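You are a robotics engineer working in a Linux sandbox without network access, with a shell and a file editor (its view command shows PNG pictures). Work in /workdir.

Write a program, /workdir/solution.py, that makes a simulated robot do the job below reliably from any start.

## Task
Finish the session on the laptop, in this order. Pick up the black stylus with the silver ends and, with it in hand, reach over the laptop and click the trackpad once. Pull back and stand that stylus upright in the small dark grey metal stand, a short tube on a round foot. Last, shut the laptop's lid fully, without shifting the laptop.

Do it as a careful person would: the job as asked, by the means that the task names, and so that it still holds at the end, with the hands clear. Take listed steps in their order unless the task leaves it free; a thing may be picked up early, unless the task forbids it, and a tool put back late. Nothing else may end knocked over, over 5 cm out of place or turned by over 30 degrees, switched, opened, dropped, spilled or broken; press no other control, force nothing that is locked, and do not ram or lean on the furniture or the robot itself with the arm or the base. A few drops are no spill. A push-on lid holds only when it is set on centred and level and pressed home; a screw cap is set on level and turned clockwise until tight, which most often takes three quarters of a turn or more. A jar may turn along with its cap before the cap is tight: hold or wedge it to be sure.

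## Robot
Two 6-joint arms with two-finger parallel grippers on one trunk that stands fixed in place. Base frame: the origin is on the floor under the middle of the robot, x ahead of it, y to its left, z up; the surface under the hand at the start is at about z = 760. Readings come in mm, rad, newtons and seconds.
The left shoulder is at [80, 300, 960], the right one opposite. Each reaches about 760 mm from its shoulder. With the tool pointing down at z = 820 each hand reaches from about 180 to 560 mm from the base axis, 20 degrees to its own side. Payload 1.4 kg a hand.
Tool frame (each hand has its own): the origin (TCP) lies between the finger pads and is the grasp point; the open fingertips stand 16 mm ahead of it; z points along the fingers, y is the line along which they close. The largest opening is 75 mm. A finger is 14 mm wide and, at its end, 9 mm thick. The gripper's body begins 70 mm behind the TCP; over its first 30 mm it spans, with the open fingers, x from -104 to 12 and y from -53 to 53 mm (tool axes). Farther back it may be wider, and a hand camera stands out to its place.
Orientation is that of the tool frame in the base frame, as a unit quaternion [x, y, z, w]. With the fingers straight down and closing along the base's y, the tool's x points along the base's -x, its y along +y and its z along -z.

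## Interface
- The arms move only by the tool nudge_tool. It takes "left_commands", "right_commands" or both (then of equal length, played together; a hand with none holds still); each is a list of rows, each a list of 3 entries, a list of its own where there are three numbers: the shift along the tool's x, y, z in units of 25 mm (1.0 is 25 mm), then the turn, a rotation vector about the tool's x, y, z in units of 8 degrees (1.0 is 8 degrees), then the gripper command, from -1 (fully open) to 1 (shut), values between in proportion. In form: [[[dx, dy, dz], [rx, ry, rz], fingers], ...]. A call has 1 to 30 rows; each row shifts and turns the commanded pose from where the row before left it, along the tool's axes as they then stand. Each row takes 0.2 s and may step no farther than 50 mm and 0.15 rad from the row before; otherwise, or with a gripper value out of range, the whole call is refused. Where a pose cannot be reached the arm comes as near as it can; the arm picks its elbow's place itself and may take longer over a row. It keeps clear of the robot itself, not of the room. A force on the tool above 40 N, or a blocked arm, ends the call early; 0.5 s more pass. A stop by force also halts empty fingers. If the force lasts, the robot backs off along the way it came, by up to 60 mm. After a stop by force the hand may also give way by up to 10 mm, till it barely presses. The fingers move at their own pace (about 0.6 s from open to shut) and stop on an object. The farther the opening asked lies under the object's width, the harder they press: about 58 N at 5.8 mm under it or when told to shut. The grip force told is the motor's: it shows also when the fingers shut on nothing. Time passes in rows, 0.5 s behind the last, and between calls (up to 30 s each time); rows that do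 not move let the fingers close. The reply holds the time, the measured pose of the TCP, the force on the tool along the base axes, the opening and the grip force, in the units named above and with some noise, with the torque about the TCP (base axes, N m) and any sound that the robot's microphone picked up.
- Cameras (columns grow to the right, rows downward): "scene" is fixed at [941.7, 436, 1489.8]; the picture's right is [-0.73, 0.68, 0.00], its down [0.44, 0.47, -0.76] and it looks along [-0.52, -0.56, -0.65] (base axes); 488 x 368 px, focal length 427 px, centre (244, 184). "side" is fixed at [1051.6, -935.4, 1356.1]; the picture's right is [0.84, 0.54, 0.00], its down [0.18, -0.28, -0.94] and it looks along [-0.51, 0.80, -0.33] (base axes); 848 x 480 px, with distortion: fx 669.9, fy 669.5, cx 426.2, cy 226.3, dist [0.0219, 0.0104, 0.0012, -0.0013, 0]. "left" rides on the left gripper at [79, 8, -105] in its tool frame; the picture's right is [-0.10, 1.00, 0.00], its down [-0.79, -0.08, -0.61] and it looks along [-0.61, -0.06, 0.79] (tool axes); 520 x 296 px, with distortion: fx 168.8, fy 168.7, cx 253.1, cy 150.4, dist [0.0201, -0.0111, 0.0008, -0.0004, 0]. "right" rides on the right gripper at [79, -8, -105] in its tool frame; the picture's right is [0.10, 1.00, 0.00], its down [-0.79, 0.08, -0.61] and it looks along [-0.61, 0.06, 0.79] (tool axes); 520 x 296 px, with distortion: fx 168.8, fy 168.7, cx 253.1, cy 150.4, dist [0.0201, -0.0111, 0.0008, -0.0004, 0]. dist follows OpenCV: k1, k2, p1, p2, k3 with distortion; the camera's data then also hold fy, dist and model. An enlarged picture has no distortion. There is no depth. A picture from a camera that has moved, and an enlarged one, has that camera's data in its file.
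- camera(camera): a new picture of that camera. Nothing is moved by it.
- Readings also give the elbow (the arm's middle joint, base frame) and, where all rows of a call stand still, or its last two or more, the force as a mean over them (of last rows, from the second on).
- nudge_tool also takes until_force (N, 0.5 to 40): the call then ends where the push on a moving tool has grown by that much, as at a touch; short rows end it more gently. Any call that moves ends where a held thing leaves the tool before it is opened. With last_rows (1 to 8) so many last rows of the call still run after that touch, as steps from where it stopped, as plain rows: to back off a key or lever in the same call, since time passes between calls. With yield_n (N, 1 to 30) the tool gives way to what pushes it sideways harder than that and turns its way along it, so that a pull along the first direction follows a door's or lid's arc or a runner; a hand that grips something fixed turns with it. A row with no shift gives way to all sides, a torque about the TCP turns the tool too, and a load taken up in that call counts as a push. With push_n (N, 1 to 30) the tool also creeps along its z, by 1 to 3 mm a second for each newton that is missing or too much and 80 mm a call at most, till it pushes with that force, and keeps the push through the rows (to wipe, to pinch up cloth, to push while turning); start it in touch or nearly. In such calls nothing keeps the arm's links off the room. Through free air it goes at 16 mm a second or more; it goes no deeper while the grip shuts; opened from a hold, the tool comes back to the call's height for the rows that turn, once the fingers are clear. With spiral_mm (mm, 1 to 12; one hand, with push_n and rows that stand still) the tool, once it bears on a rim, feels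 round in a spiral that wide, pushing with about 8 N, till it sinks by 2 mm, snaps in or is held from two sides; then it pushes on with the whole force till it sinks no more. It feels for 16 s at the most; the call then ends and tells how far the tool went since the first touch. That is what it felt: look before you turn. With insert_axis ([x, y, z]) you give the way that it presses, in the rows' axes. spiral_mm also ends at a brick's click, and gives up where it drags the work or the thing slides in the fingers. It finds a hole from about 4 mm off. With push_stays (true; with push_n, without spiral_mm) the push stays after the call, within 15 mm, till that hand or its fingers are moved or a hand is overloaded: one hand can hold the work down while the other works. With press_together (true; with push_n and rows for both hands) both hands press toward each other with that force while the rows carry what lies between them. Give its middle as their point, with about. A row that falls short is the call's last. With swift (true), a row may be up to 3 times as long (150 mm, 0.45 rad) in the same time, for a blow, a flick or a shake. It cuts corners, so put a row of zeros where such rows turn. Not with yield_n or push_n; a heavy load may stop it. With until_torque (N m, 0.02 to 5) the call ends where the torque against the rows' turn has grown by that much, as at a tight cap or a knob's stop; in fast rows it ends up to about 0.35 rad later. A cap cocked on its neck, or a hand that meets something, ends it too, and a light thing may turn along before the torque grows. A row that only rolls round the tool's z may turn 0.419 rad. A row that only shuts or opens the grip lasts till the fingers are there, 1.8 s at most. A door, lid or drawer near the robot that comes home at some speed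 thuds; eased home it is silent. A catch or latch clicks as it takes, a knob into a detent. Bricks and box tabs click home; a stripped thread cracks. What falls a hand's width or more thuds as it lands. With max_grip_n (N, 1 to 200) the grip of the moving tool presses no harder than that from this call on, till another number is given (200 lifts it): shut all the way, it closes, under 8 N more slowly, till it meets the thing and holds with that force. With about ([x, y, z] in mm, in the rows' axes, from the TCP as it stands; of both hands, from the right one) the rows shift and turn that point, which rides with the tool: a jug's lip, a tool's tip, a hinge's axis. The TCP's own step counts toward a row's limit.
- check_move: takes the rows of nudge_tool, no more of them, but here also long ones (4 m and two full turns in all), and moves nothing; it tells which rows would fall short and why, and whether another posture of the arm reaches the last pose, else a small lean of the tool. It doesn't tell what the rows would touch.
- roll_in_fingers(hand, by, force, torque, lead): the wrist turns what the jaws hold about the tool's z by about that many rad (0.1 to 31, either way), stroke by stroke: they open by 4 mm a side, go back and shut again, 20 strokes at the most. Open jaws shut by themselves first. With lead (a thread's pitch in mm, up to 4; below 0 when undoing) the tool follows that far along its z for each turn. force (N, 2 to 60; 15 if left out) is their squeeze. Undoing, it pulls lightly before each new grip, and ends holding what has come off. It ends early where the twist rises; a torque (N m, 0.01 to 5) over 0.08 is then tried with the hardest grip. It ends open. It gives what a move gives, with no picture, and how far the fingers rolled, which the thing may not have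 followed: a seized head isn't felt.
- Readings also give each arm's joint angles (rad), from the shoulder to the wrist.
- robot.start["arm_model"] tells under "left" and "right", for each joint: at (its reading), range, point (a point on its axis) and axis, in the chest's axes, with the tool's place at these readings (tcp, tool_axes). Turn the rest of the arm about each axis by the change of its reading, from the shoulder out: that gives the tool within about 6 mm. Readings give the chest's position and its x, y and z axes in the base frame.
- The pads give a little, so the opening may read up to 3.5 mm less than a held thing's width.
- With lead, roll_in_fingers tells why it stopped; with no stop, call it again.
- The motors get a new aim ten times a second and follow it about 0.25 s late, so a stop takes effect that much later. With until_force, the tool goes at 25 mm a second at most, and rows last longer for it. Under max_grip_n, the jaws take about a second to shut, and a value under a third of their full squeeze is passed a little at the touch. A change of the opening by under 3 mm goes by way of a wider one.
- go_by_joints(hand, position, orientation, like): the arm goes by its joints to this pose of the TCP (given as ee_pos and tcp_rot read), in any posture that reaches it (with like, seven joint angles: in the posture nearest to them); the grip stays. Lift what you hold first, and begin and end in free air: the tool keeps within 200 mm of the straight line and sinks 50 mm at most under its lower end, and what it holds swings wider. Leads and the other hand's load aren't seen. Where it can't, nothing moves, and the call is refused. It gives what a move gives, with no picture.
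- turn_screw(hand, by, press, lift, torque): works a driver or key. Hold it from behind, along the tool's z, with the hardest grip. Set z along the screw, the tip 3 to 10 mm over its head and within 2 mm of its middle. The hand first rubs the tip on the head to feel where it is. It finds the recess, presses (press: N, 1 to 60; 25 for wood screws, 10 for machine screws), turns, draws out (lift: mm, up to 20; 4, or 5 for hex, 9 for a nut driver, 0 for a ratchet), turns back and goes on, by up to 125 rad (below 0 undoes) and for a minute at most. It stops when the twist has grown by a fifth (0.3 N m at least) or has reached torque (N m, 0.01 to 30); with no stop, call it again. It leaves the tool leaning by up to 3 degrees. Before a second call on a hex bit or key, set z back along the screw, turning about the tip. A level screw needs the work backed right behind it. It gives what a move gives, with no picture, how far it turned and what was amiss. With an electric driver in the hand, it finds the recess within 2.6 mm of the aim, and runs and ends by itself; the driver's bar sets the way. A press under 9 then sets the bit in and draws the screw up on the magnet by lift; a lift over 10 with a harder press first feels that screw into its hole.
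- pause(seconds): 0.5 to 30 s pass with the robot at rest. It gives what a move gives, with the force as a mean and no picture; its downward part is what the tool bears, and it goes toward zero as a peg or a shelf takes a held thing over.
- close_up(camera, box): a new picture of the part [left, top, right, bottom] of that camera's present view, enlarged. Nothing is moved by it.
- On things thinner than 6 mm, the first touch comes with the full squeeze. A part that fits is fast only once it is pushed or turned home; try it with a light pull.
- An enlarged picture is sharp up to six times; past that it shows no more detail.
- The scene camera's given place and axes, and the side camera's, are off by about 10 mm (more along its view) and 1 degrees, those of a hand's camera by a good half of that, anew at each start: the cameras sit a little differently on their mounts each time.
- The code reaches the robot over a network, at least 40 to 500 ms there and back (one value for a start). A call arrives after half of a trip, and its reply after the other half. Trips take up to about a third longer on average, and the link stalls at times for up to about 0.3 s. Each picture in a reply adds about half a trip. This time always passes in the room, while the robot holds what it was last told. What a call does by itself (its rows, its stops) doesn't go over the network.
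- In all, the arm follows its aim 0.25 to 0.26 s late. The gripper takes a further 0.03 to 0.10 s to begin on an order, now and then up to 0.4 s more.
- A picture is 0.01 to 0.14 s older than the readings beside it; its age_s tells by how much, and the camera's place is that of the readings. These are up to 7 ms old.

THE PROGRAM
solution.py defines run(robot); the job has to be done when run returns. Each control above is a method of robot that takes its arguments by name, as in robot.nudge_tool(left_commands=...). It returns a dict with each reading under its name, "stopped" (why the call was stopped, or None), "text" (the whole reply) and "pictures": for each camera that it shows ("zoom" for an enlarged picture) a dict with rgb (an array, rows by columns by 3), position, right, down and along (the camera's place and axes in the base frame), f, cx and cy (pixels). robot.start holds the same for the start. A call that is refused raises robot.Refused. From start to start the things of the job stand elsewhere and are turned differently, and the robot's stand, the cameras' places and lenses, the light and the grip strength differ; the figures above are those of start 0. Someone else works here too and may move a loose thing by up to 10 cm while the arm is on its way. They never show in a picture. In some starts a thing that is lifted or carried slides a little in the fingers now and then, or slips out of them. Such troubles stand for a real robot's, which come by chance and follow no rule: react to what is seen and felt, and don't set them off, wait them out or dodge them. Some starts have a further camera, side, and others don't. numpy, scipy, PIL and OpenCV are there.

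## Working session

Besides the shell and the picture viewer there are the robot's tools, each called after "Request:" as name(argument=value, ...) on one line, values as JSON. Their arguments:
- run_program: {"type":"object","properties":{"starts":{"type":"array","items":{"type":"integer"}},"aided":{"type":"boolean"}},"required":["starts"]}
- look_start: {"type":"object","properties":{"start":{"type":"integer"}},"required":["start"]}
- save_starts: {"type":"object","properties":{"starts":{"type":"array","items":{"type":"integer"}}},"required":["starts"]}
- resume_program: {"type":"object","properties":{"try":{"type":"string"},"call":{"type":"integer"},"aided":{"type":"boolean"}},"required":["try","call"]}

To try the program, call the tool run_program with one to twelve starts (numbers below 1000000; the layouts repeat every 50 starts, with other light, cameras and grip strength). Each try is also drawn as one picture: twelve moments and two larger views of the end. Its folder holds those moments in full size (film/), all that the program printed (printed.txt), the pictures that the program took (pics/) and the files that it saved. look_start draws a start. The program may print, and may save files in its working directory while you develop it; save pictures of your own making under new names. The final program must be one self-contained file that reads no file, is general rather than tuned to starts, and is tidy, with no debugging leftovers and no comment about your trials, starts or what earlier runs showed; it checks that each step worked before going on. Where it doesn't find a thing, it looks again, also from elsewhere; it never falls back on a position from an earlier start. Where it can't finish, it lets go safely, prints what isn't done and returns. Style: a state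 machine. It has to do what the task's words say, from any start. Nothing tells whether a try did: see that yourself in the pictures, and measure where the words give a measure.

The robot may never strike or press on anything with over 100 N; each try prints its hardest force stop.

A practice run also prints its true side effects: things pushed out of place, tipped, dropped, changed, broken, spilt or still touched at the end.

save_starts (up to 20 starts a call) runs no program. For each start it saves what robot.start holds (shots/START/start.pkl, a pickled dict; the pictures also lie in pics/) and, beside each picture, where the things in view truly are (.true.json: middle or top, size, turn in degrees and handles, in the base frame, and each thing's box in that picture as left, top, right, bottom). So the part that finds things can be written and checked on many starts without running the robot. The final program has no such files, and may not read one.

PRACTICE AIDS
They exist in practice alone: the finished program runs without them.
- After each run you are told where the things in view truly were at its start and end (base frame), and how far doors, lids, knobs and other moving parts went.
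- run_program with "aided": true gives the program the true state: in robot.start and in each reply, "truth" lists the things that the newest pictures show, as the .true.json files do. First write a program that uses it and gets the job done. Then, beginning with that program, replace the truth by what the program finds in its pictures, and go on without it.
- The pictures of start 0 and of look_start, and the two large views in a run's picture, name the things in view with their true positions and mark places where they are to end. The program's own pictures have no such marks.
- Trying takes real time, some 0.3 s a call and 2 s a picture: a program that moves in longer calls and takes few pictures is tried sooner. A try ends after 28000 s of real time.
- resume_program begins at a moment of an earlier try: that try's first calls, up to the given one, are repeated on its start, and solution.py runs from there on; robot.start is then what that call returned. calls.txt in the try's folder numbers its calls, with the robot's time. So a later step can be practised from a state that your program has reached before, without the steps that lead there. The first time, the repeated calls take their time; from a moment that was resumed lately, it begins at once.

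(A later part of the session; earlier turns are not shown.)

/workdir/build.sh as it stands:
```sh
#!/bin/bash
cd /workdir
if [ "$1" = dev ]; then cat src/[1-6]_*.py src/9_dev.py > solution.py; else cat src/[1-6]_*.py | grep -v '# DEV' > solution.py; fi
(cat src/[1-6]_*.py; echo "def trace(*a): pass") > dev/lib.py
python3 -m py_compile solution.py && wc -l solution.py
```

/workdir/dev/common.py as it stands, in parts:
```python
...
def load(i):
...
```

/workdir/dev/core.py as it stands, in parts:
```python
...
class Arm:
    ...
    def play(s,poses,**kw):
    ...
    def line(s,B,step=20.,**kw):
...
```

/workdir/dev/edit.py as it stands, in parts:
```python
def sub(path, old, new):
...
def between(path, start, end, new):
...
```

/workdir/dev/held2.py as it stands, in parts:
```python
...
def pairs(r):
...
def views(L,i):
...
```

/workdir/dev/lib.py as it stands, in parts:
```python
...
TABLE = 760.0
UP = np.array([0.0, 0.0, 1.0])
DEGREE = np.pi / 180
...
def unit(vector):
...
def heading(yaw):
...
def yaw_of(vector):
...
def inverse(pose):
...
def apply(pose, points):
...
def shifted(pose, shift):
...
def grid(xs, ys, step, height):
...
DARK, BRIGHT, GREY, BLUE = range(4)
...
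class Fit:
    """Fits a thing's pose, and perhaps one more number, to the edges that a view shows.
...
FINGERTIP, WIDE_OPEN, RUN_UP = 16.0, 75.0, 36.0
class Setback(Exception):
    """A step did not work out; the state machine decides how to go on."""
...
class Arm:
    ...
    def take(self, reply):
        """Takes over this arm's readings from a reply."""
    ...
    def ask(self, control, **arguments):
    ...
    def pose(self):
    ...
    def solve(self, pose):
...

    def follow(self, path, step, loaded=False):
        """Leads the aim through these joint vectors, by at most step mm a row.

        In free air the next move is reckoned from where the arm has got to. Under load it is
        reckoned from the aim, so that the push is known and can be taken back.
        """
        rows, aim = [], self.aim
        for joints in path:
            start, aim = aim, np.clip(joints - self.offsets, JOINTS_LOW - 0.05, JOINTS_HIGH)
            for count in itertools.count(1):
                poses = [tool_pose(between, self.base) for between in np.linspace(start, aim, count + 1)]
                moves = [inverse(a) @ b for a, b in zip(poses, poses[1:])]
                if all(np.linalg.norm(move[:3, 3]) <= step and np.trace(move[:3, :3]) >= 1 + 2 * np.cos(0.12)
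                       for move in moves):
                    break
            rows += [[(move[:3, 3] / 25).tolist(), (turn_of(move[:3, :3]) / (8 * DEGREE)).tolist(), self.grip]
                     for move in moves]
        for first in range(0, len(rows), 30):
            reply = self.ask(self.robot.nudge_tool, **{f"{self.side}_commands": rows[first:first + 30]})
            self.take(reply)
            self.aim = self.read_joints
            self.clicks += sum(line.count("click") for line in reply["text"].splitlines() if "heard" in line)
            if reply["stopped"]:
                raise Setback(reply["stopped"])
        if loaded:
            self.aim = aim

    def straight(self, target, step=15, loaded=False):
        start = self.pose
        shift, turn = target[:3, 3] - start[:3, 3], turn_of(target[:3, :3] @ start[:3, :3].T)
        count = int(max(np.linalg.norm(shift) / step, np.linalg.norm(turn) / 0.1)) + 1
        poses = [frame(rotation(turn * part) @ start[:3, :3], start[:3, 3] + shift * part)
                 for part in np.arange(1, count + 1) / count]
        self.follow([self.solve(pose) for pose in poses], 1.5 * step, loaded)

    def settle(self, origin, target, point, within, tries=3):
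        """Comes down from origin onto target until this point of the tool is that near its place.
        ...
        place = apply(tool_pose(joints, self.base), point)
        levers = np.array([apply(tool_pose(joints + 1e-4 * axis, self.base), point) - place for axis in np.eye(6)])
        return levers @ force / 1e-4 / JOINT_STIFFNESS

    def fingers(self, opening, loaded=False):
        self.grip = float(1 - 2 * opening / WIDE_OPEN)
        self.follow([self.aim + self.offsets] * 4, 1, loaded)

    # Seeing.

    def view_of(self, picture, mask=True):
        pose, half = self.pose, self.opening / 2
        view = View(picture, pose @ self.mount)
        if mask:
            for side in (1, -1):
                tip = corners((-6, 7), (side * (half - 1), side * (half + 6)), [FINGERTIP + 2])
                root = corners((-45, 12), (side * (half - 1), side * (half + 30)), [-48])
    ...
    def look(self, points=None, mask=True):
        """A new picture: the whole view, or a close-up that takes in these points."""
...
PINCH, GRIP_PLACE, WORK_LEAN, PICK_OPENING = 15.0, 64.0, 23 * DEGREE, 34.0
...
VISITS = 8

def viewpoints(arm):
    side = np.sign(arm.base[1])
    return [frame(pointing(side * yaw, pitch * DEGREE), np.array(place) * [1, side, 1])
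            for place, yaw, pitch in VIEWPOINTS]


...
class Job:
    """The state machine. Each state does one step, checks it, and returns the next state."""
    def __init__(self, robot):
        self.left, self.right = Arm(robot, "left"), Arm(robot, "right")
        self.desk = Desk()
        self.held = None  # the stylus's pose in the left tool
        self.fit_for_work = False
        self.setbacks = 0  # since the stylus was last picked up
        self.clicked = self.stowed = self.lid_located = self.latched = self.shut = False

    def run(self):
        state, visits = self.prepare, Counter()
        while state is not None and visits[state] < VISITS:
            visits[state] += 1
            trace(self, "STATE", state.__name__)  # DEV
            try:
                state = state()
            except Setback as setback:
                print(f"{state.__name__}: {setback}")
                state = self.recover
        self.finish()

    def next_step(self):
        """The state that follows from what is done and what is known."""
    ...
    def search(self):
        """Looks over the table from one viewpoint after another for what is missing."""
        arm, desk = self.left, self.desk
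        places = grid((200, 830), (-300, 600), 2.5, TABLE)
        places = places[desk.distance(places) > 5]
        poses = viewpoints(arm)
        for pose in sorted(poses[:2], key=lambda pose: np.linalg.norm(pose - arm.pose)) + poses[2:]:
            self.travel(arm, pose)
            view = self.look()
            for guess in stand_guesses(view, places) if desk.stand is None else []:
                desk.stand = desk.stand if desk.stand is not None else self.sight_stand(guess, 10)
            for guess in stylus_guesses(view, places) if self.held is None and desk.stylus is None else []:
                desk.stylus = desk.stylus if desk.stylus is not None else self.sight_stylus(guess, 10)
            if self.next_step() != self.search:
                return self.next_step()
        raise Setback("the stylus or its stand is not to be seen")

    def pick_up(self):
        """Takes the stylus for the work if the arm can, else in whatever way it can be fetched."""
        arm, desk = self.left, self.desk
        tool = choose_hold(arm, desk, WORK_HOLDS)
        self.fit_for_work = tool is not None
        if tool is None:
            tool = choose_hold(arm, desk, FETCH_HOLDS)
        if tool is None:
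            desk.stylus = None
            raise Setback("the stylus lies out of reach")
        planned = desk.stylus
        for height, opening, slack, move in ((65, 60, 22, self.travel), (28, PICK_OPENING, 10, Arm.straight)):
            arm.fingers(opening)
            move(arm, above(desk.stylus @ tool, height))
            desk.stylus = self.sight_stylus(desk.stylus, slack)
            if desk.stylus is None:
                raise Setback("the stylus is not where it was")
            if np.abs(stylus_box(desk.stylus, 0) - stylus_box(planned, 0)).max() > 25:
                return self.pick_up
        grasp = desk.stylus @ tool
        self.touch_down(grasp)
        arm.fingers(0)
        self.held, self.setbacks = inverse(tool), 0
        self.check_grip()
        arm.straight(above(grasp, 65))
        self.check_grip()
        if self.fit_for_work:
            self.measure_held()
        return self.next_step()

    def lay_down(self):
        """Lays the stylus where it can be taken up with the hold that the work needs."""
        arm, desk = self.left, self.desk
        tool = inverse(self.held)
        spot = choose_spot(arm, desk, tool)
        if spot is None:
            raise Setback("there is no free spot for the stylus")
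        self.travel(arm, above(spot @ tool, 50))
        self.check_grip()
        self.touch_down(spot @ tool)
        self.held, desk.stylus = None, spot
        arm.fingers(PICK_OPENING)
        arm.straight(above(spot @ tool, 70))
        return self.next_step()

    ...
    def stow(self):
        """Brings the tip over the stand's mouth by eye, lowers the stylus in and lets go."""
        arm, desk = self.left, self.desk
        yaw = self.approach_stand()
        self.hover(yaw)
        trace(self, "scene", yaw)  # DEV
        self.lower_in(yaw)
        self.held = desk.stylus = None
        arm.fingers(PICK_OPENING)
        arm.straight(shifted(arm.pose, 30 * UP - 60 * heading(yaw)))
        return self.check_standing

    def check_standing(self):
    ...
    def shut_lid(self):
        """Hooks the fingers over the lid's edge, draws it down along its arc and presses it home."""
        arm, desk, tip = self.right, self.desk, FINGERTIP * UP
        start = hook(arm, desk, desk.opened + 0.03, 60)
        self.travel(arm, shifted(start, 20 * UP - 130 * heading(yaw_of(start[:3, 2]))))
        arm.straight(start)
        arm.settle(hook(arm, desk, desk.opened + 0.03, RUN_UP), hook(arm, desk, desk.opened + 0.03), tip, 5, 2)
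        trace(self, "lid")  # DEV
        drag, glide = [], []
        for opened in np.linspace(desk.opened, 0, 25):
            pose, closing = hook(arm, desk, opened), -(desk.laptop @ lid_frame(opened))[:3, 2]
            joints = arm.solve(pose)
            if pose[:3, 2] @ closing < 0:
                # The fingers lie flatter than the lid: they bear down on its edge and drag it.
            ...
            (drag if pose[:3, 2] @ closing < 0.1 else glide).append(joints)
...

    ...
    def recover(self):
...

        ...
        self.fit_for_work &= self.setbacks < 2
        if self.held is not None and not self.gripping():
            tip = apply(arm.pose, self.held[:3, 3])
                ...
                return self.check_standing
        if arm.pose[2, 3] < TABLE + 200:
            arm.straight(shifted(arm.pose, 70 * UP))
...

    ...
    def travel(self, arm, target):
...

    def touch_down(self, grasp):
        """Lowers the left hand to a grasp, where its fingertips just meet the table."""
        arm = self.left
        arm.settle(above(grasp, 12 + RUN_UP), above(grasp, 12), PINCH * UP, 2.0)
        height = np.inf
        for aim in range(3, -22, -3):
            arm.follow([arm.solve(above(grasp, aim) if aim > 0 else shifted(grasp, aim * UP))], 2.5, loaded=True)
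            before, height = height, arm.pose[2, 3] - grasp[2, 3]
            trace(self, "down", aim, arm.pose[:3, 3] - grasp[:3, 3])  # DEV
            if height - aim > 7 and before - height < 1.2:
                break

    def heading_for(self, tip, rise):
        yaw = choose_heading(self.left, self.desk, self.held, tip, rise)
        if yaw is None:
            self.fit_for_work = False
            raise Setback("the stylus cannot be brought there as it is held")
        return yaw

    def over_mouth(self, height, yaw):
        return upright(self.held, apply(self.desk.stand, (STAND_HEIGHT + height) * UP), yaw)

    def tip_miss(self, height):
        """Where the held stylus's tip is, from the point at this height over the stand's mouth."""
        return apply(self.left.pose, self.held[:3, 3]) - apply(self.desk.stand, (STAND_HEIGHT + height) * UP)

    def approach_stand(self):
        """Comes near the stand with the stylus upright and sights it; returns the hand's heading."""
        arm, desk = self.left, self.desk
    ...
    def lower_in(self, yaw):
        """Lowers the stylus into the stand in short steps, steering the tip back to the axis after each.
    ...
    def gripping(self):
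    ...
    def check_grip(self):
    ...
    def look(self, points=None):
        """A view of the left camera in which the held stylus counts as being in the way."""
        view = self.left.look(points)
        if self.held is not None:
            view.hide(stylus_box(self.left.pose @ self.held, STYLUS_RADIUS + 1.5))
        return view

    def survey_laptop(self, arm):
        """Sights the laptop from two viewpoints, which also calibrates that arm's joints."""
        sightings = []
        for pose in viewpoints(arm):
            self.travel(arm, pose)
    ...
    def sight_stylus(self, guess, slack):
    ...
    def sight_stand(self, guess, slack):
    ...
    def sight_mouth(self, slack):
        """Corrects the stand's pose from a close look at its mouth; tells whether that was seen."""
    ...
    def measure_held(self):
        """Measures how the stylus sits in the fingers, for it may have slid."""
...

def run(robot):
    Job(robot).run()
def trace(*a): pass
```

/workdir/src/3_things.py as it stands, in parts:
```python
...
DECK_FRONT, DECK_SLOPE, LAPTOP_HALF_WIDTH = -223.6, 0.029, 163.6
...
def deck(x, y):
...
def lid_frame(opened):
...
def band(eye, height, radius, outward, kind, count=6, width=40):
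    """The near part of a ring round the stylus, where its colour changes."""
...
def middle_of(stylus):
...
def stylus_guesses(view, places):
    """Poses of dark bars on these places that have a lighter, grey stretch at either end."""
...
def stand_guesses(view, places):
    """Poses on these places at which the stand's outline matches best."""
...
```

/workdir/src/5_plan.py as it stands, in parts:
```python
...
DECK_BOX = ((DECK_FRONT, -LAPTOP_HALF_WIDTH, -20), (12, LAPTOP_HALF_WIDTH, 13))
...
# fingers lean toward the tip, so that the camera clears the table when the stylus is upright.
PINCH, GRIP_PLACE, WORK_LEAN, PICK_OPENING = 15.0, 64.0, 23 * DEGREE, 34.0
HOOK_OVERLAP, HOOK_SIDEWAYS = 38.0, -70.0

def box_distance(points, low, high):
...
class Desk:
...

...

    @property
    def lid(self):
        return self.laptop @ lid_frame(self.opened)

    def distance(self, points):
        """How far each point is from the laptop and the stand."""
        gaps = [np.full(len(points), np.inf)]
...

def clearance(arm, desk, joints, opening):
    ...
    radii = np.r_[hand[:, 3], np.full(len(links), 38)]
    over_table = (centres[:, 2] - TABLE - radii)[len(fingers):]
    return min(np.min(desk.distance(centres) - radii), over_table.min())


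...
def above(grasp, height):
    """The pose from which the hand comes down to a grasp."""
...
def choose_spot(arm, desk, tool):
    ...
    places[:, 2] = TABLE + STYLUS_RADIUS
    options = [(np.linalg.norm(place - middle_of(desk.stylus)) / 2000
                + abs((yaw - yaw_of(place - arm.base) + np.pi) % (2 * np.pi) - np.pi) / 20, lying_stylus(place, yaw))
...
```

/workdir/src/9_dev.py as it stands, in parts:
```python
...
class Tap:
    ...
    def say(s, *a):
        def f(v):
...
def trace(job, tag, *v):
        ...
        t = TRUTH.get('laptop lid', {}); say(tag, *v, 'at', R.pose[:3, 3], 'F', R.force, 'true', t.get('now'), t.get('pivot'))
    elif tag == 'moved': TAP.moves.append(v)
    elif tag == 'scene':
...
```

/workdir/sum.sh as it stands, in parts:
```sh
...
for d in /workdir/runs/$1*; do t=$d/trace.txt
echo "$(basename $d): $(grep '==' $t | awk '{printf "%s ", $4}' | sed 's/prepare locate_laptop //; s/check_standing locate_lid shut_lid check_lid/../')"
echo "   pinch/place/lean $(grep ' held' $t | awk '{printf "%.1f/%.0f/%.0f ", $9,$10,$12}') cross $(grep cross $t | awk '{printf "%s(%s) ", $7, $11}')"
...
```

```bash
cd /workdir; ./sum.sh 022 | cut -c1-250; for s in 22 25; do echo; grep -B12 -A6 'passed its limit' runs/022_start$s/trace.txt | cut -c1-170; done
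```

```text
022_start17: search pick_up click stow .. 
   pinch/place/lean 16.2/66/23 16.1/66/23 16.7/66/22 16.8/66/22 16.7/66/22  cross 1.84(0.92) 2.16(0.94) 
   in 0.4,-1.4@4 1.0,-1.0@-0 0.3,-0.9@-4 0.6,-1.4@-7 -0.4,0.1@-9 -1.2,0.5@-13 -0.7,0.6@-17 -0.7,0.4@-21 -0.9,0.8@-27 -1.5,-0.0@-33 -1.9,0.6@-42  stand [621.0 196.0][620.0 196.0][620.0 195.0]
022_start19: search pick_up click stow .. 
   pinch/place/lean 16.7/65/26 17.1/65/25 16.9/65/25 16.9/65/25 16.9/65/25  cross 2.50(0.94) 2.53(0.99) 
   in -0.2,-0.2@3 0.2,-0.2@-2 0.2,-0.5@-8 0.3,-1.1@-15 0.3,-0.3@-21 -0.0,0.4@-26 -0.1,-0.3@-31 -0.2,-0.6@-36  stand [581.0 249.0]
022_start20: search pick_up click stow .. 
   pinch/place/lean 16.3/64/24 16.5/64/22 16.1/64/23 16.2/64/23 15.9/64/23  cross -11.60(0.87) 2.49(1.00) 
   in -0.2,-1.6@4 -0.4,-0.6@-1 -0.1,-0.6@-7 0.7,-0.7@-12 1.2,-0.9@-15 1.2,0.2@-18 0.5,0.2@-20 0.2,0.2@-22 -0.3,0.1@-25 -0.2,-0.3@-28 -0.4,0.2@-32 -0.6,0.6@-35 -1.1,-0.8@-40  stand [524.0 239.0][523.0 238.0]
022_start21: search pick_up lay_down pick_up click stow .. 
   pinch/place/lean 16.1/64/22 16.1/64/22 16.1/64/22 16.1/64/22 16.1/64/22  cross 1.93(0.84) 1.93(1.00) 
   in 0.8,-1.3@3 -0.2,-0.5@-1 -0.1,-0.4@-6 0.3,0.0@-10 0.2,0.6@-14 0.8,-0.4@-17 1.2,-0.2@-20 1.3,-0.1@-23 0.6,0.0@-25 -0.1,-1.0@-27 -0.2,-0.1@-30 -0.6,0.5@-33 -0.6,-0.4@-36  stand [543.0 309.0][542.0 309.0][542.0 308.0][541.0 308.0]
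022_start22: search pick_up recover pick_up lay_down pick_up click stow .. 
   pinch/place/lean 16.3/63/22 16.5/63/22 16.4/63/22 16.4/63/22 16.4/63/22  cross 3.29(0.89) 2.04(1.00) 
   in -0.8,-0.7@3 0.6,-0.5@-3 0.5,-0.5@-8 0.2,0.2@-13 0.3,-0.0@-17 0.0,-0.9@-21 0.1,-0.1@-26 -0.2,-0.2@-30 -0.1,0.0@-35  stand [505.0 167.0][504.0 167.0]
32 p11    TEXT stopped in row 1 (left hand): the force on the tool passed its limit at 40 N (the readings are from after the stop); the commanded pose
022_start23: search pick_up click stow .. 
   pinch/place/lean 16.4/64/24 16.2/64/23 16.2/64/23 16.2/64/23 16.2/64/23  cross 2.14(0.84) 1.64(0.89) 
   in -0.4,-3.5@3 -0.7,-1.1@-3 0.1,-2.1@-6 0.4,-1.5@-9 -0.1,-0.5@-12 -0.1,-0.6@-16 -0.0,-0.1@-19 -0.2,0.1@-22 -0.4,-0.0@-27 -0.2,-0.0@-31 -0.7,0.4@-37  stand [663.0 78.0][662.0 77.0]
022_start24: search pick_up lay_down pick_up click stow .. 
   pinch/place/lean 15.8/64/23 16.1/64/22 15.8/64/22 16.1/64/22 15.9/64/22  cross 1.57(0.92) 1.82(1.00) 
   in 0.3,-0.8@2 -0.9,-0.5@-4 -0.4,-0.7@-10 -0.2,-0.7@-16 0.3,-0.5@-21 0.7,-0.5@-27 0.1,-0.4@-33 0.2,-0.1@-39  stand [716.0 213.0]
022_start25: search pick_up lay_down recover pick_up click stow .. 
   pinch/place/lean 16.1/63/22 16.0/63/22 16.0/63/22 16.1/63/22 16.1/63/22  cross 2.06(0.92) 2.21(1.00) 
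   in -0.5,-0.7@3 -0.1,0.0@-2 -0.3,-1.8@-7 0.1,-0.9@-13 1.3,-0.8@-18 0.4,-0.5@-23 0.6,0.1@-29 0.2,-0.3@-34 -0.1,0.3@-39  stand [635.0 255.0][634.0 255.0]
42 p11    TEXT stopped in row 1 (left hand): the force on the tool passed its limit at 40 N (the readings are from after the stop); the commanded pose

20 p10 ways 1.91 1.26 1.00 1.00 1.00 1.00 0.82
20 p10 stylus [406.4 109.2 762.5] err [-4.6 1.2 -2.5] yaw 1.06 tilt -0.94 0.96
23 p11 ways 1.91 0.54 1.00 1.00 1.00 1.00 0.83
23 p11 stylus [406.6 110.0 762.5] err [-4.4 2.0 -2.5] yaw 1.10 tilt -1.01 0.96
24 p11 settle [1.9 1.3 1.3] [0.1 -2.3 -0.1 -0.6 6.0 0.1]
25 p11 settle [0.1 -0.1 -0.0] [0.1 0.4 -0.7 0.5 0.3 -2.3]
26 p11 down 3 [0.3 -0.5 2.8] F [1.9 -0.1 2.6] z 780.29
27 p11 down 0 [-0.4 -0.3 -0.4] F [0.6 0.5 1.7] z 777.11
28 p11 down -3 [-0.6 0.0 -1.8] F [0.3 0.3 3.0] z 775.70
29 p11 down -6 [-0.5 0.0 -2.1] F [-1.5 1.3 5.2] z 775.40
30 p11 down -9 [-0.5 0.1 -2.5] F [-1.5 1.7 6.2] z 775.00
31 p11 down -12 [-0.5 -0.2 -2.4] F [0.9 0.5 6.4] z 775.10
32 p11    TEXT stopped in row 1 (left hand): the force on the tool passed its limit at 40 N (the readings are from after the stop); the commanded pose is now the measured
32 p11 == recover t=42
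33 p11 == pick_up t=43
36 p12 ways 1.94 1.29 1.00 1.00 1.00 1.00 0.86
36 p12 stylus [404.9 94.1 763.5] err [-4.1 6.1 -0.5] yaw -179.58 tilt -0.87 0.98
39 p13 ways 1.91 0.51 1.00 1.00 1.00 1.00 0.80
39 p13 stylus [404.8 93.1 763.2] err [-4.2 5.1 -0.8] yaw -179.77 tilt -0.96 0.96

28 p11 down -3 [-0.6 -0.4 -0.4] F [0.5 0.4 2.8] z 775.44
29 p11 down -6 [-0.4 -0.2 -0.8] F [-2.4 -0.8 5.7] z 775.14
30 p11 down -9 [-0.3 -0.3 -1.0] F [0.1 0.9 7.1] z 774.93
32 p11 == lay_down t=52
34 p11 settle [4.2 4.3 7.1] [2.6 -11.5 -4.0 3.5 4.4 -1.2]
35 p11 settle [-0.5 0.5 -1.2] [1.3 3.8 -2.3 2.2 -0.4 -0.1]
36 p11 down 3 [0.3 -0.1 3.7] F [-1.1 -0.4 2.8] z 783.37
37 p11 down 0 [-0.4 -0.6 -0.3] F [-0.2 0.2 1.6] z 779.37
38 p11 down -3 [-0.9 -0.5 -2.9] F [0.1 0.2 2.4] z 776.77
39 p11 down -6 [-0.8 -1.0 -3.1] F [-1.6 0.4 3.9] z 776.57
40 p11 down -9 [-0.5 -0.8 -3.5] F [-1.8 0.3 6.2] z 776.18
41 p11 down -12 [-0.4 -0.8 -3.8] F [-4.6 -1.1 9.6] z 775.88
42 p11    TEXT stopped in row 1 (left hand): the force on the tool passed its limit at 40 N (the readings are from after the stop); the commanded pose is now the measured
42 p11 == recover t=72
43 p11 == pick_up t=74
46 p12 ways 1.80 1.17 1.00 0.97 1.00 1.00 0.74
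46 p12 stylus [378.9 347.9 761.5] err [-4.1 -7.1 -4.5] yaw -0.85 tilt -0.56 0.88
49 p13 ways 1.83 0.54 0.88 0.93 1.00 1.00 0.75
49 p13 stylus [379.5 347.5 762.0] err [-3.5 -7.5 -4.0] yaw -0.91 tilt -0.52 0.91
```

```bash
cd /workdir/dev; python3 - <<'E'
import pickle,numpy as np
np.set_printoptions(precision=2,suppress=True,linewidth=200)
from scipy.spatial.transform import Rotation as R
for s,n in ((22,32),(25,42)):
    for r in pickle.load(open(f'/workdir/runs/022_start{s}/reads.pkl','rb')):
        if n-2<=r['n']<=n+1:
            M=R.from_quat(r['left_tcp_rot']).as_matrix()
            print(s,r['n'],r['clock'],np.array(r['left_ee_pos']),'F',np.array(r['left_contact_force']),'M',np.array(r['left_moment']),'open',r['left_opening'],r['left_gripper_force'],'y',M[:,1],'z',M[:,2],[(t['centre'],t['yaw'],t['tilt']) for t in r['stylus']])
E
grep -n -E '^(31|32|33) ' ../runs/022_start22/calls.txt | cut -c1-300
cat > held4.py <<'E'
from held2 import *
import glob
runs=sorted(glob.glob('/workdir/runs/022_*'))
data=[]
for r in runs:
    L,idx=pairs(r);cr=[float(l.split()[6]) for l in open(r+'/trace.txt') if l.split()[2]=='cross'];i=idx[-1]
    data.append((L[i],views(L,i),cr[-1]))
def trial(R,B,NB,bl,dome=3.0):
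    lib.STYLUS_RADIUS=R; lib.BARREL=B
    def nib(eye):
        sight = unit(eye - dome * UP); side = unit(np.cross(UP, sight))
        angles = np.linspace(-70, 70, 7)[:, None] * DEGREE
        outward = np.cos(angles) * np.cross(side, sight) + np.sin(angles) * side
        d = np.column_stack([dome * (UP + outward), np.cross(sight, outward), outward, np.full(7, DARK)])
        return np.vstack([d, band(eye, NB, 3.0, 1, DARK, 4), band(eye, B[0], R, -1, DARK, 8)])
    lib.nib=nib;out=[]
    for l,(front,rear),cr in data:
        T=l['T'];f=Fit(front,lib.held_outline,T@l['held'],[3,3,6,.03,.15,1e-4,.3],(5,3,2,1.2,.8,.5),bl,GRIP_PLACE*UP,[rear]);h=inverse(T)@f.pose
        hd=heading(yaw_of(T[:3,2]));_,seen,_,_,miss,st=f.dev
        out.append([f.pose[:3,3]@hd,cr,h[2,3]-h[0,3]/h[0,2]*h[2,2],np.degrees(np.arctan2(-h[2,2],-h[0,2])),f.extra,np.sqrt(np.mean(miss[seen&(st>.5)]**2)),f.pose[2,3]])
    return np.array(out)
base=trial(4.65,(15.3,88.6),3.1,.08)
for a in ((4.65,(15.3,88.6),3.1,.08),(4.65,(15.1,88.6),3.1,.08),(4.65,(14.9,88.6),3.1,.08),(4.65,(15.0,88.6),3.3,.08),(4.65,(15.3,88.6),3.5,.08),(4.5,(15.3,88.6),3.1,.08),(4.5,(15.0,88.6),3.1,.08),(4.65,(15.0,88.0),3.1,.08)):
    o=trial(*a);e=o[:,1]+o[:,0]-base[:,0]
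    print(a,'cross %.2f+-%.2f pinch %.1f+-%.2f lean %.1f bleed %.2f rms %.2f dz %.1f'%(e.mean(),e.std(),o[:,2].mean(),o[:,2].std(),o[:,3].mean(),o[:,4].mean(),o[:,5].mean(),(o[:,6]-base[:,6]).mean()))
E
python3 held4.py
```

```text
22 30 40.0 [412.1 100.6 775.6] F [-1.5  1.7  6.2] M [ 0.   -0.01  0.02] open 34.1 0.0 y [-0.11  0.99 -0.05] z [ 0.01 -0.05 -1.  ] [([411.0, 108.0, 765.0], 4.0, 3)]
22 31 41.0 [412.1 100.3 775.7] F [0.9 0.5 6.4] M [-0.03  0.02  0.04] open 34.1 0.1 y [-0.11  0.99 -0.05] z [ 0.01 -0.05 -1.  ] [([411.0, 108.0, 765.0], 4.0, 3)]
22 32 41.8 [413.3  98.  776.5] F [-2.2  1.5  2.4] M [ 0.09 -0.01 -0.05] open 23.2 0.1 y [-0.11  0.99 -0.06] z [ 0.01 -0.06 -1.  ] [([411.0, 106.0, 765.0], 4.0, 3)]
22 33 43.4 [410.1 100.5 837.5] F [ 0.2  0.4 -1.9] M [-0.02 -0.02 -0.01] open 7.9 59.0 y [-0.11  0.99 -0.05] z [-0.   -0.05 -1.  ] [([408.0, 107.0, 825.0], 5.0, 1)]
25 40 70.0 [377.7 352.8 775.5] F [-1.8  0.3  6.2] M [0.19 0.16 0.01] open 7.3 55.9 y [-0.89 -0.46 -0.01] z [ 0.01  0.01 -1.  ] [([383.0, 355.0, 765.0], -59.0, 20)]
25 41 71.1 [377.8 352.8 775.2] F [-4.6 -1.1  9.6] M [0.21 0.11 0.04] open 7.3 56.2 y [-0.89 -0.46 -0.01] z [ 0.01  0.01 -1.  ] [([383.0, 355.0, 765.0], -59.0, 20)]
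25 42 72.3 [378.4 353.9 774.9] F [-0.8 -1.4 -0.6] M [0.02 0.01 0.04] open 24.9 0.1 y [-0.89 -0.47 -0.01] z [ 0.01  0.01 -1.  ] [([383.0, 355.0, 766.0], -59.0, 25)]
25 43 74.1 [375.4 352.  838. ] F [ 0.1 -0.2 -2.9] M [ 0.02 -0.07 -0.03] open 34.1 0.1 y [-0.89 -0.46  0.  ] z [-0.01  0.01 -1.  ] [([383.0, 355.0, 766.0], -59.0, 25)]
31:31 41.0 s nudge_tool
32:32 41.8 s nudge_tool
33:33 43.4 s nudge_tool
(4.65, (15.3, 88.6), 3.1, 0.08) cross 2.10+-0.29 pinch 16.3+-0.36 lean 22.7 bleed 0.06 rms 0.25 dz 0.0
(4.65, (15.1, 88.6), 3.1, 0.08) cross 1.17+-0.33 pinch 16.6+-0.40 lean 21.6 bleed 0.08 rms 0.24 dz 0.2
(4.65, (14.9, 88.6), 3.1, 0.08) cross 0.19+-0.36 pinch 16.9+-0.44 lean 20.5 bleed 0.09 rms 0.23 dz 0.5
(4.65, (15.0, 88.6), 3.3, 0.08) cross 0.19+-0.36 pinch 16.6+-0.43 lean 20.8 bleed 0.12 rms 0.24 dz 0.4
(4.65, (15.3, 88.6), 3.5, 0.08) cross 1.31+-0.29 pinch 16.0+-0.37 lean 22.2 bleed 0.12 rms 0.31 dz 0.0
(4.5, (15.3, 88.6), 3.1, 0.08) cross 1.76+-0.33 pinch 16.5+-0.37 lean 22.2 bleed -0.04 rms 0.30 dz 0.1
(4.5, (15.0, 88.6), 3.1, 0.08) cross 0.35+-0.40 pinch 16.9+-0.44 lean 20.6 bleed -0.02 rms 0.34 dz 0.4
(4.65, (15.0, 88.0), 3.1, 0.08) cross 0.32+-0.30 pinch 15.6+-0.38 lean 21.7 bleed 0.10 rms 0.25 dz 0.5
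```

View /workdir/runs/022_start22/film.png

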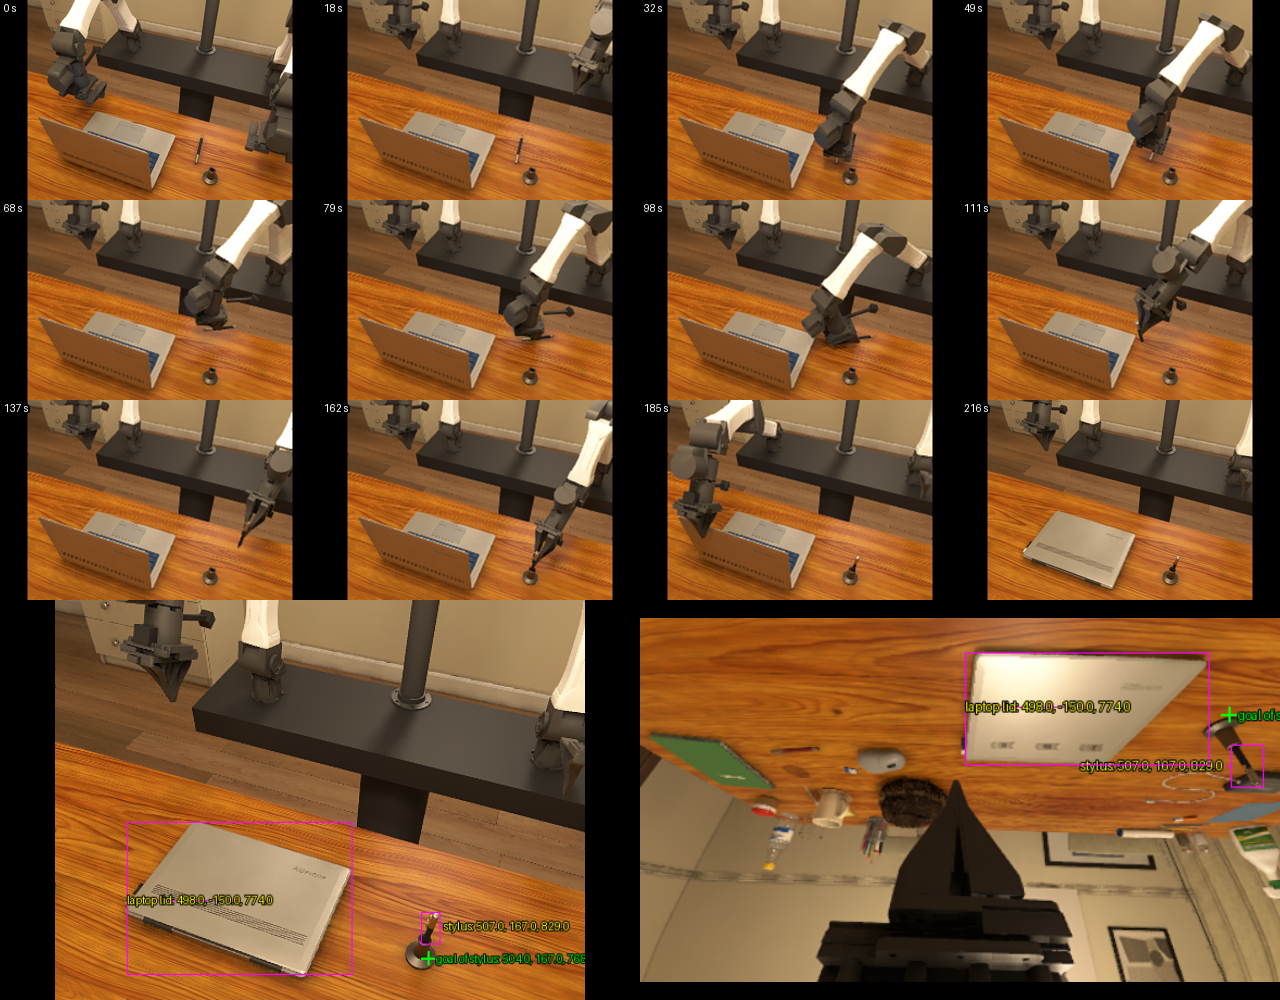

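```bash
cd /workdir/dev; python3 - <<'E'
import pickle,glob,numpy as np,os
for r in sorted(glob.glob('/workdir/runs/0[12]*')):
    if not os.path.exists(r+'/log.pkl'): continue
    try: L=pickle.load(open(r+'/log.pkl','rb'))
    except Exception as e: continue
    prev={};out=[]
    for l in L:
        for k in ('stylus','stylus stand','laptop lid'):
            t=l['truth'].get(k)
            if not t: continue
            p=np.array(t.get('pivot',t.get('top',t.get('centre'))),float)[:2]
            if k in prev and np.linalg.norm(p-prev[k][0])>8 and not (k=='stylus' and (l['held'] is not None or prev[k][1] or t['centre'][2]>775 or prev[k][2]=='pick_up')): out.append((l['n'],l['state'],k,(p-prev[k][0]).tolist()))
            prev[k]=(p,l['held'] is not None,l['state'])
    if out: print(os.path.basename(r),out[:4])
E
python3 - <<'E'
import pickle,glob,numpy as np,os
for r in sorted(glob.glob('/workdir/runs/0[12]*')):
    if not os.path.exists(r+'/log.pkl'): continue
    try: L=pickle.load(open(r+'/log.pkl','rb'))
    except Exception as e: continue
    P=[tuple(l['truth']['stylus']['centre'][:2]) for l in L if 'stylus' in l['truth'] and l['n']<24]
    if P and np.ptp(np.array(P),axis=0).max()>4: print(os.path.basename(r),sorted(set(P)))
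E
```

```text
Traceback (most recent call last):
  File "<stdin>", line 9, in <module>
TypeError: tuple indices must be integers or slices, not str
Traceback (most recent call last):
  File "<stdin>", line 6, in <module>
TypeError: tuple indices must be integers or slices, not str
```

```bash
cd /workdir/dev; cat > moved.py <<'E'
import pickle,glob,numpy as np,os,sys
for r in sorted(glob.glob('/workdir/runs/'+sys.argv[1]+'*')):
    if not os.path.exists(r+'/log.pkl'): continue
    L=pickle.load(open(r+'/log.pkl','rb'))
    if not L or not isinstance(L[0],dict) or 'truth' not in L[0]: continue
    prev={};out=[]
    for l in L:
        for k in ('stylus','stylus stand','laptop lid'):
            t=l['truth'].get(k)
            if not t: continue
            p=np.array(t.get('pivot',t.get('top',t.get('centre'))),float)[:2]
            if k in prev and np.linalg.norm(p-prev[k][0])>8 and not (k=='stylus' and (l['n']>26 or l['held'] is not None)): out.append((l['n'],l['state'],k,(p-prev[k][0]).tolist()))
            prev[k]=(p,)
    if out: print(os.path.basename(r),out[:4])
E
python3 moved.py 0
```

```text
Traceback (most recent call last):
  File "/workdir/dev/moved.py", line 9, in <module>
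    t=l['truth'].get(k)
      ^^^^^^^^^^^^^^
AttributeError: 'list' object has no attribute 'get'
```

```bash
cd /workdir/dev; sed -i "s/or 'truth' not in L\[0\]: continue/or not isinstance(L[0].get('truth'),dict): continue/" moved.py; python3 moved.py 0
```

```text
Traceback (most recent call last):
  File "/workdir/dev/moved.py", line 12, in <module>
    if k in prev and np.linalg.norm(p-prev[k][0])>8 and not (k=='stylus' and (l['n']>26 or l['held'] is not None)): out.append((l['n'],l['state'],k,(p-prev[k][0]).tolist()))
                                                                              ~^^^^^
KeyError: 'n'
```

```bash
cd /workdir/dev; sed -i "s/or not isinstance(L\[0\].get('truth'),dict): continue/or not isinstance(L[0].get('truth'),dict) or 'n' not in L[0]: continue/" moved.py; python3 moved.py 0
```

```text
013_start18 [(98, 'stow', 'stylus stand', [-8.0, 4.0])]
015_start13 [(84, 'stow', 'stylus stand', [10.0, -5.0])]
015_start14 [(220, 'stow', 'stylus stand', [8.0, -3.0])]
```

```bash
cd /workdir/dev; python3 - <<'E'
from edit import *
sub('T','4.65, (15.3, 88.6)','4.65, (14.95, 88.0)')
between('A','    def fingers(self, opening, loaded=False):','    # Seeing.','''    def fingers(self, opening, pace=WIDE_OPEN):
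        """Sets the fingers' opening, by at most pace mm a row, while the arm holds still."""
        steps = np.linspace(self.opening, opening, int(abs(opening - self.opening) / pace) + 2)[1:]
        grips = np.clip(1 - 2 * np.r_[steps, [opening] * 3] / WIDE_OPEN, -1, 1).tolist()
        self.grip = grips[-1]
        self.play([[[0, 0, 0], [0, 0, 0], grip] for grip in grips])

''')
between('A','        for first in range(0, len(rows), 30):','    def straight(','''        self.play(rows)
        if loaded:
            self.aim = aim

''')
sub('A','''    def follow(self, path''','''    def play(self, rows):
        for first in range(0, len(rows), 30):
            reply = self.ask(self.robot.nudge_tool, **{f"{self.side}_commands": rows[first:first + 30]})
            self.take(reply)
            self.aim = self.read_joints
            self.clicks += sum(line.count("click") for line in reply["text"].splitlines() if "heard" in line)
            if reply["stopped"]:
                raise Setback(reply["stopped"])

    def follow(self, path''')
E
grep -n "aim" ../src/*.py | cut -c1-150
```

```text
../src/4_arm.py:63:        self.aim = self.read_joints
../src/4_arm.py:98:    # Motion. The joints are soft, so the aim (what they are told) differs from where they are.
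../src/4_arm.py:104:            self.aim = self.read_joints
../src/4_arm.py:110:        """Leads the aim through these joint vectors, by at most step mm a row.
../src/4_arm.py:113:        reckoned from the aim, so that the push is known and can be taken back.
../src/4_arm.py:115:        rows, aim = [], self.aim
../src/4_arm.py:117:            start, aim = aim, np.clip(joints - self.offsets, JOINTS_LOW - 0.05, JOINTS_HIGH)
../src/4_arm.py:119:                poses = [tool_pose(between, self.base) for between in np.linspace(start, aim, count + 1)]
../src/4_arm.py:128:            self.aim = aim
../src/4_arm.py:141:        A joint sticks until its aim has crossed its play. So each try takes a run-up, and friction
../src/4_arm.py:155:        """How far the aim must lie beyond these joint angles for a tool point to exert this force."""
../src/6_job.py:290:        for aim in range(3, -22, -3):
../src/6_job.py:291:            arm.follow([arm.solve(above(grasp, aim) if aim > 0 else shifted(grasp, aim * UP))], 2.5, loaded=True)
../src/6_job.py:293:            trace(self, "down", aim, arm.pose[:3, 3] - grasp[:3, 3])  # DEV
../src/6_job.py:294:            if height - aim > 7 and before - height < 1.2:
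../src/6_job.py:343:        The aim is never far below the tip. So where the barrel's shoulder catches on the rim, it
../src/9_dev.py:52:        say(tag, *v, 'tip', apply(L.pose, job.held[:3, 3]), 'true', c - 61 * ax, 'F', L.force, 'pad', TRUTH.get('trackpad', {}).get
```

```bash
cd /workdir/dev; python3 - <<'E'
from edit import *
# planning
sub('P','''PINCH, GRIP_PLACE, WORK_LEAN, PICK_OPENING = 15.0, 64.0, 23 * DEGREE, 34.0
''','''PINCH, GRIP_PLACE, WORK_LEAN = 15.0, 64.0, 23 * DEGREE
PICK_OPENING, GENTLE = 34.0, 4.5
''')
sub('P','''    def distance(self, points):''','''    @property
    def stylus_on_deck(self):
        return self.stylus is not None and box_distance(apply(inverse(self.laptop), middle_of(self.stylus)),
                                                        *DECK_BOX) < 15

    def distance(self, points):''')
sub('P','''    over_table = (centres[:, 2] - TABLE - radii)[len(fingers):]
    return min(np.min(desk.distance(centres) - radii), over_table.min())
''','''    # The fingers may come down to whatever the stylus lies on.
    over_table = (centres[:, 2] - TABLE - radii)[len(fingers):]
    from_things = (desk.distance(centres) - radii)[len(fingers) if desk.stylus_on_deck else 0:]
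    return min(over_table.min(), from_things.min())
''')
# job
sub('J','''        self.held = None  # the stylus's pose in the left tool
        self.fit_for_work = False
''','''        self.visits = Counter()
        self.held = None  # the stylus's pose in the left tool
        self.fit_for_work = False
''')
sub('J','''        state, visits = self.prepare, Counter()
        while state is not None and visits[state] < VISITS:
            visits[state] += 1
''','''        state = self.prepare
        while state is not None and self.visits[state] < VISITS:
            self.visits[state] += 1
''')
between('J','''        arm, desk = self.left, self.desk
        places = grid((200, 830)''','''    def pick_up(self):''','''        arm, desk = self.left, self.desk
        table = grid((200, 830), (-300, 600), 2.5, TABLE)
        areas = [table[desk.distance(table) > 5]]
        if self.visits[self.pick_up]:
            # A stylus that has slipped out may have fallen on the laptop.
            areas.append(apply(desk.laptop, [deck(x, y) for x, y, _ in grid((DECK_FRONT, -90), (-160, 160), 2.5, 0)]))
        poses = viewpoints(arm)
        for pose in sorted(poses[:2], key=lambda pose: np.linalg.norm(pose - arm.pose)) + poses[2:]:
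            self.travel(arm, pose)
            view = self.look()
            if desk.stand is None:
                desk.stand = first(self.sight_stand(guess, 10) for guess in stand_guesses(view, areas[0]))
            if desk.stylus is None and self.held is None:
                desk.stylus = first(self.sight_stylus(guess, 10)
                                    for places in areas for guess in stylus_guesses(view, places))
            if self.next_step() != self.search:
                return self.next_step()
        raise Setback("the stylus or its stand is not to be seen")

''')
sub('J','''def viewpoints(arm):''','''def first(findings):
    return next((found for found in findings if found is not None), None)


def viewpoints(arm):''')
sub('J','''        self.touch_down(grasp)
        arm.fingers(0)
        self.held, self.setbacks = inverse(tool), 0
        self.check_grip()
        arm.straight(above(grasp, 65))
''','''        self.touch_down(grasp)
        self.held, self.setbacks = inverse(tool), 0
        arm.fingers(0, GENTLE)
        self.check_grip()
        arm.straight(above(grasp, 65))
        desk.stylus = None
''')
sub('J','''        self.held, desk.stylus = None, spot
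        arm.fingers(PICK_OPENING)
''','''        self.held, desk.stylus = None, spot
        arm.fingers(PICK_OPENING, GENTLE)
''')
sub('P','''    options = [(np.linalg.norm(place - middle_of(desk.stylus)) / 2000''','''    options = [(np.linalg.norm((place - arm.pose[:3, 3])[:2]) / 2000''')
sub('J','''        self.lower_in(yaw)
        self.held = desk.stylus = None
        arm.fingers(PICK_OPENING)
        arm.straight(shifted(arm.pose, 30 * UP - 60 * heading(yaw)))
        return self.check_standing
''','''        self.lower_in(yaw)
        self.sight_mouth(4)  # DEV
        self.let_go()
        return self.check_standing
''')
sub('J','''        arm, desk = self.left, self.desk
        yaw = self.approach_stand()
''','''        yaw = self.approach_stand()
''')
between('J','''        if self.held is not None and not self.gripping():''','''        if arm.pose[2, 3] < TABLE + 200:''','''        if self.held is not None:
            arm.fingers(0, GENTLE)
        if self.held is not None and not self.gripping():
            over_stand = desk.stand is not None and np.hypot(*self.tip_miss(0)[:2]) < 15
            self.let_go()
            if self.clicked and over_stand:
                return self.check_standing
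''')
between('J','''    def touch_down(self, grasp):''','''    def heading_for(''','''    def touch_down(self, grasp):
        """Lowers the left hand to a grasp, where its fingertips just meet the table, and eases off.

        On the laptop it goes by eye alone, for feeling its way would press the trackpad or a key.
        """
        arm = self.left
        arm.settle(above(grasp, 12 + RUN_UP), above(grasp, 12), PINCH * UP, 2.0)
        if self.desk.stylus_on_deck:
            arm.straight(above(grasp, 0.5), 2)
            return
        height = np.inf
        for aim in range(3, -22, -3):
            arm.follow([arm.solve(above(grasp, aim) if aim > 0 else shifted(grasp, aim * UP))], 2.5, loaded=True)
            before, height = height, arm.pose[2, 3] - grasp[2, 3]
            trace(self, "down", aim, arm.pose[:3, 3] - grasp[:3, 3])  # DEV
            if height - aim > 7 and before - height < 1.2:
                break
        arm.follow([arm.solve(shifted(arm.pose, 2 * UP))], 4)
        trace(self, "down", "ease", arm.pose[:3, 3] - grasp[:3, 3])  # DEV

    def let_go(self):
        """Opens the left hand and draws it back and up."""
        arm = self.left
        self.held = self.desk.stylus = None
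        arm.fingers(PICK_OPENING)
        arm.straight(shifted(arm.pose, 30 * UP - 60 * heading(yaw_of(arm.pose[:3, 2] - arm.pose[:3, 0]))))

''')
sub('J','''        self.measure_held()
        desk.stand = self.sight_stand(desk.stand, 22)
''','''        self.measure_held()
        if apply(self.held, GRIP_PLACE * UP)[2] > PINCH + 7.5 and self.visits[self.lay_down] < 4:
            self.fit_for_work = False
            raise Setback("the stylus has slid to the ends of the fingers")
        desk.stand = self.sight_stand(desk.stand, 22)
''')
sub('J','''        arm.straight(start)
''','''        trace(self, "prehook")  # DEV
        arm.straight(start)
''')
sub('D','''    elif tag == 'moved':''','''    elif tag == 'prehook':
        f = Fit(R.look(), laptop_outline, job.desk.laptop, [15, 15, 15, 0.04, 0.04, 0.04, .02], (20, 14, 9, 5, 3, 2), job.desk.opened, deck(-80, 0))
        say(tag, f.support, f.seen, apply(f.pose @ lid_frame(f.extra), (-224, -70, 11)) - apply(job.desk.lid, (-224, -70, 11)))
    elif tag == 'moved':''')
E
cd ..; ./build.sh dev; cd dev; python3 mock.py 7 | tail -3; grep -n "desk.stylus" ../src/5_plan.py
```

```text
1489 solution.py
Done.
59:    from_things = (desk.distance(centres) - radii)[len(fingers) if desk.stylus_on_deck else 0:]
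131:    return easiest(holds, lambda tool: grasp_comfort(arm, desk, desk.stylus, tool))
```

```bash
cd /workdir/dev; python3 - <<'E'
from edit import *
sub('J','''        self.held, self.setbacks = inverse(tool), 0
''','''        self.held, desk.stylus, self.setbacks = inverse(tool), None, 0
''')
sub('J','''        arm.straight(above(grasp, 65))
        desk.stylus = None
''','''        arm.straight(above(grasp, 65))
''')
between('J','''            over_stand = desk.stand is not None''','''        if arm.pose[2, 3] < TABLE + 200:''','''            if self.clicked and desk.stand is not None and np.hypot(*self.tip_miss(0)[:2]) < 15:
                return self.let_go
            self.held = None
            arm.fingers(PICK_OPENING)
''')
between('J','''    def let_go(self):''','''    def heading_for(''','')
sub('J','''        self.let_go()
        return self.check_standing
''','''        return self.let_go

    def let_go(self):
        arm = self.left
        self.held = None
        arm.fingers(PICK_OPENING)
        arm.straight(shifted(arm.pose, 30 * UP - 60 * heading(yaw_of(arm.pose[:3, 2]))))
        return self.check_standing
''')
between('P','''        return self.stylus is not None and box_distance''','''    def distance(self''','''        if self.stylus is None:
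            return False
        x, y, _ = apply(inverse(self.laptop), middle_of(self.stylus))
        return DECK_FRONT < x < 0 and abs(y) < LAPTOP_HALF_WIDTH

''')
sub('D','''def run(robot):
    global TAP
    TAP = Tap(robot)
    try:
        TAP.job = Job(TAP); TAP.job.run()''','''# Self-made upsets, to exercise the recovery code: start number -> kind.
UPSETS = {}
def upset(job, kind):
    done = []
    def before(name, state, act):
        inner = getattr(job, name)
        def wrapped(*a, **k):
            if not done and TAP.state == state: done.append(1); TAP.say('UPSET', kind); act()
            return inner(*a, **k)
        setattr(job, name, wrapped)
    def drop(): job.left.fingers(20); job.left.fingers(0)
    def wrong(name, shift): setattr(job.desk, name, shifted(getattr(job.desk, name), shift))
    if kind == 'drop_pad': before('measure_held', 'click', drop)
    if kind == 'drop_lift': before('measure_held', 'pick_up', drop)
    if kind == 'drop_near': before('measure_held', 'stow', drop)
    if kind == 'drop_hover': before('lower_in', 'stow', drop)
    if kind == 'stand_off': before('approach_stand', 'stow', lambda: wrong('stand', [-40, 70, 0]))
def run(robot):
    global TAP
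    TAP = Tap(robot)
    try:
        import os, re
        TAP.job = Job(TAP); TAP.say('cwd', os.getcwd()); number = re.findall(r'start(\\d+)', os.getcwd())
        if number and int(number[-1]) in UPSETS: upset(TAP.job, UPSETS[int(number[-1])])
        TAP.job.run()''')
E
cd ..; ./build.sh dev; cd dev; python3 mock.py 7 | tail -3; sed -i 's/s\/check_standing locate_lid/s\/let_go check_standing locate_lid/' ../sum.sh
```

```text
1509 solution.py
Done.
```

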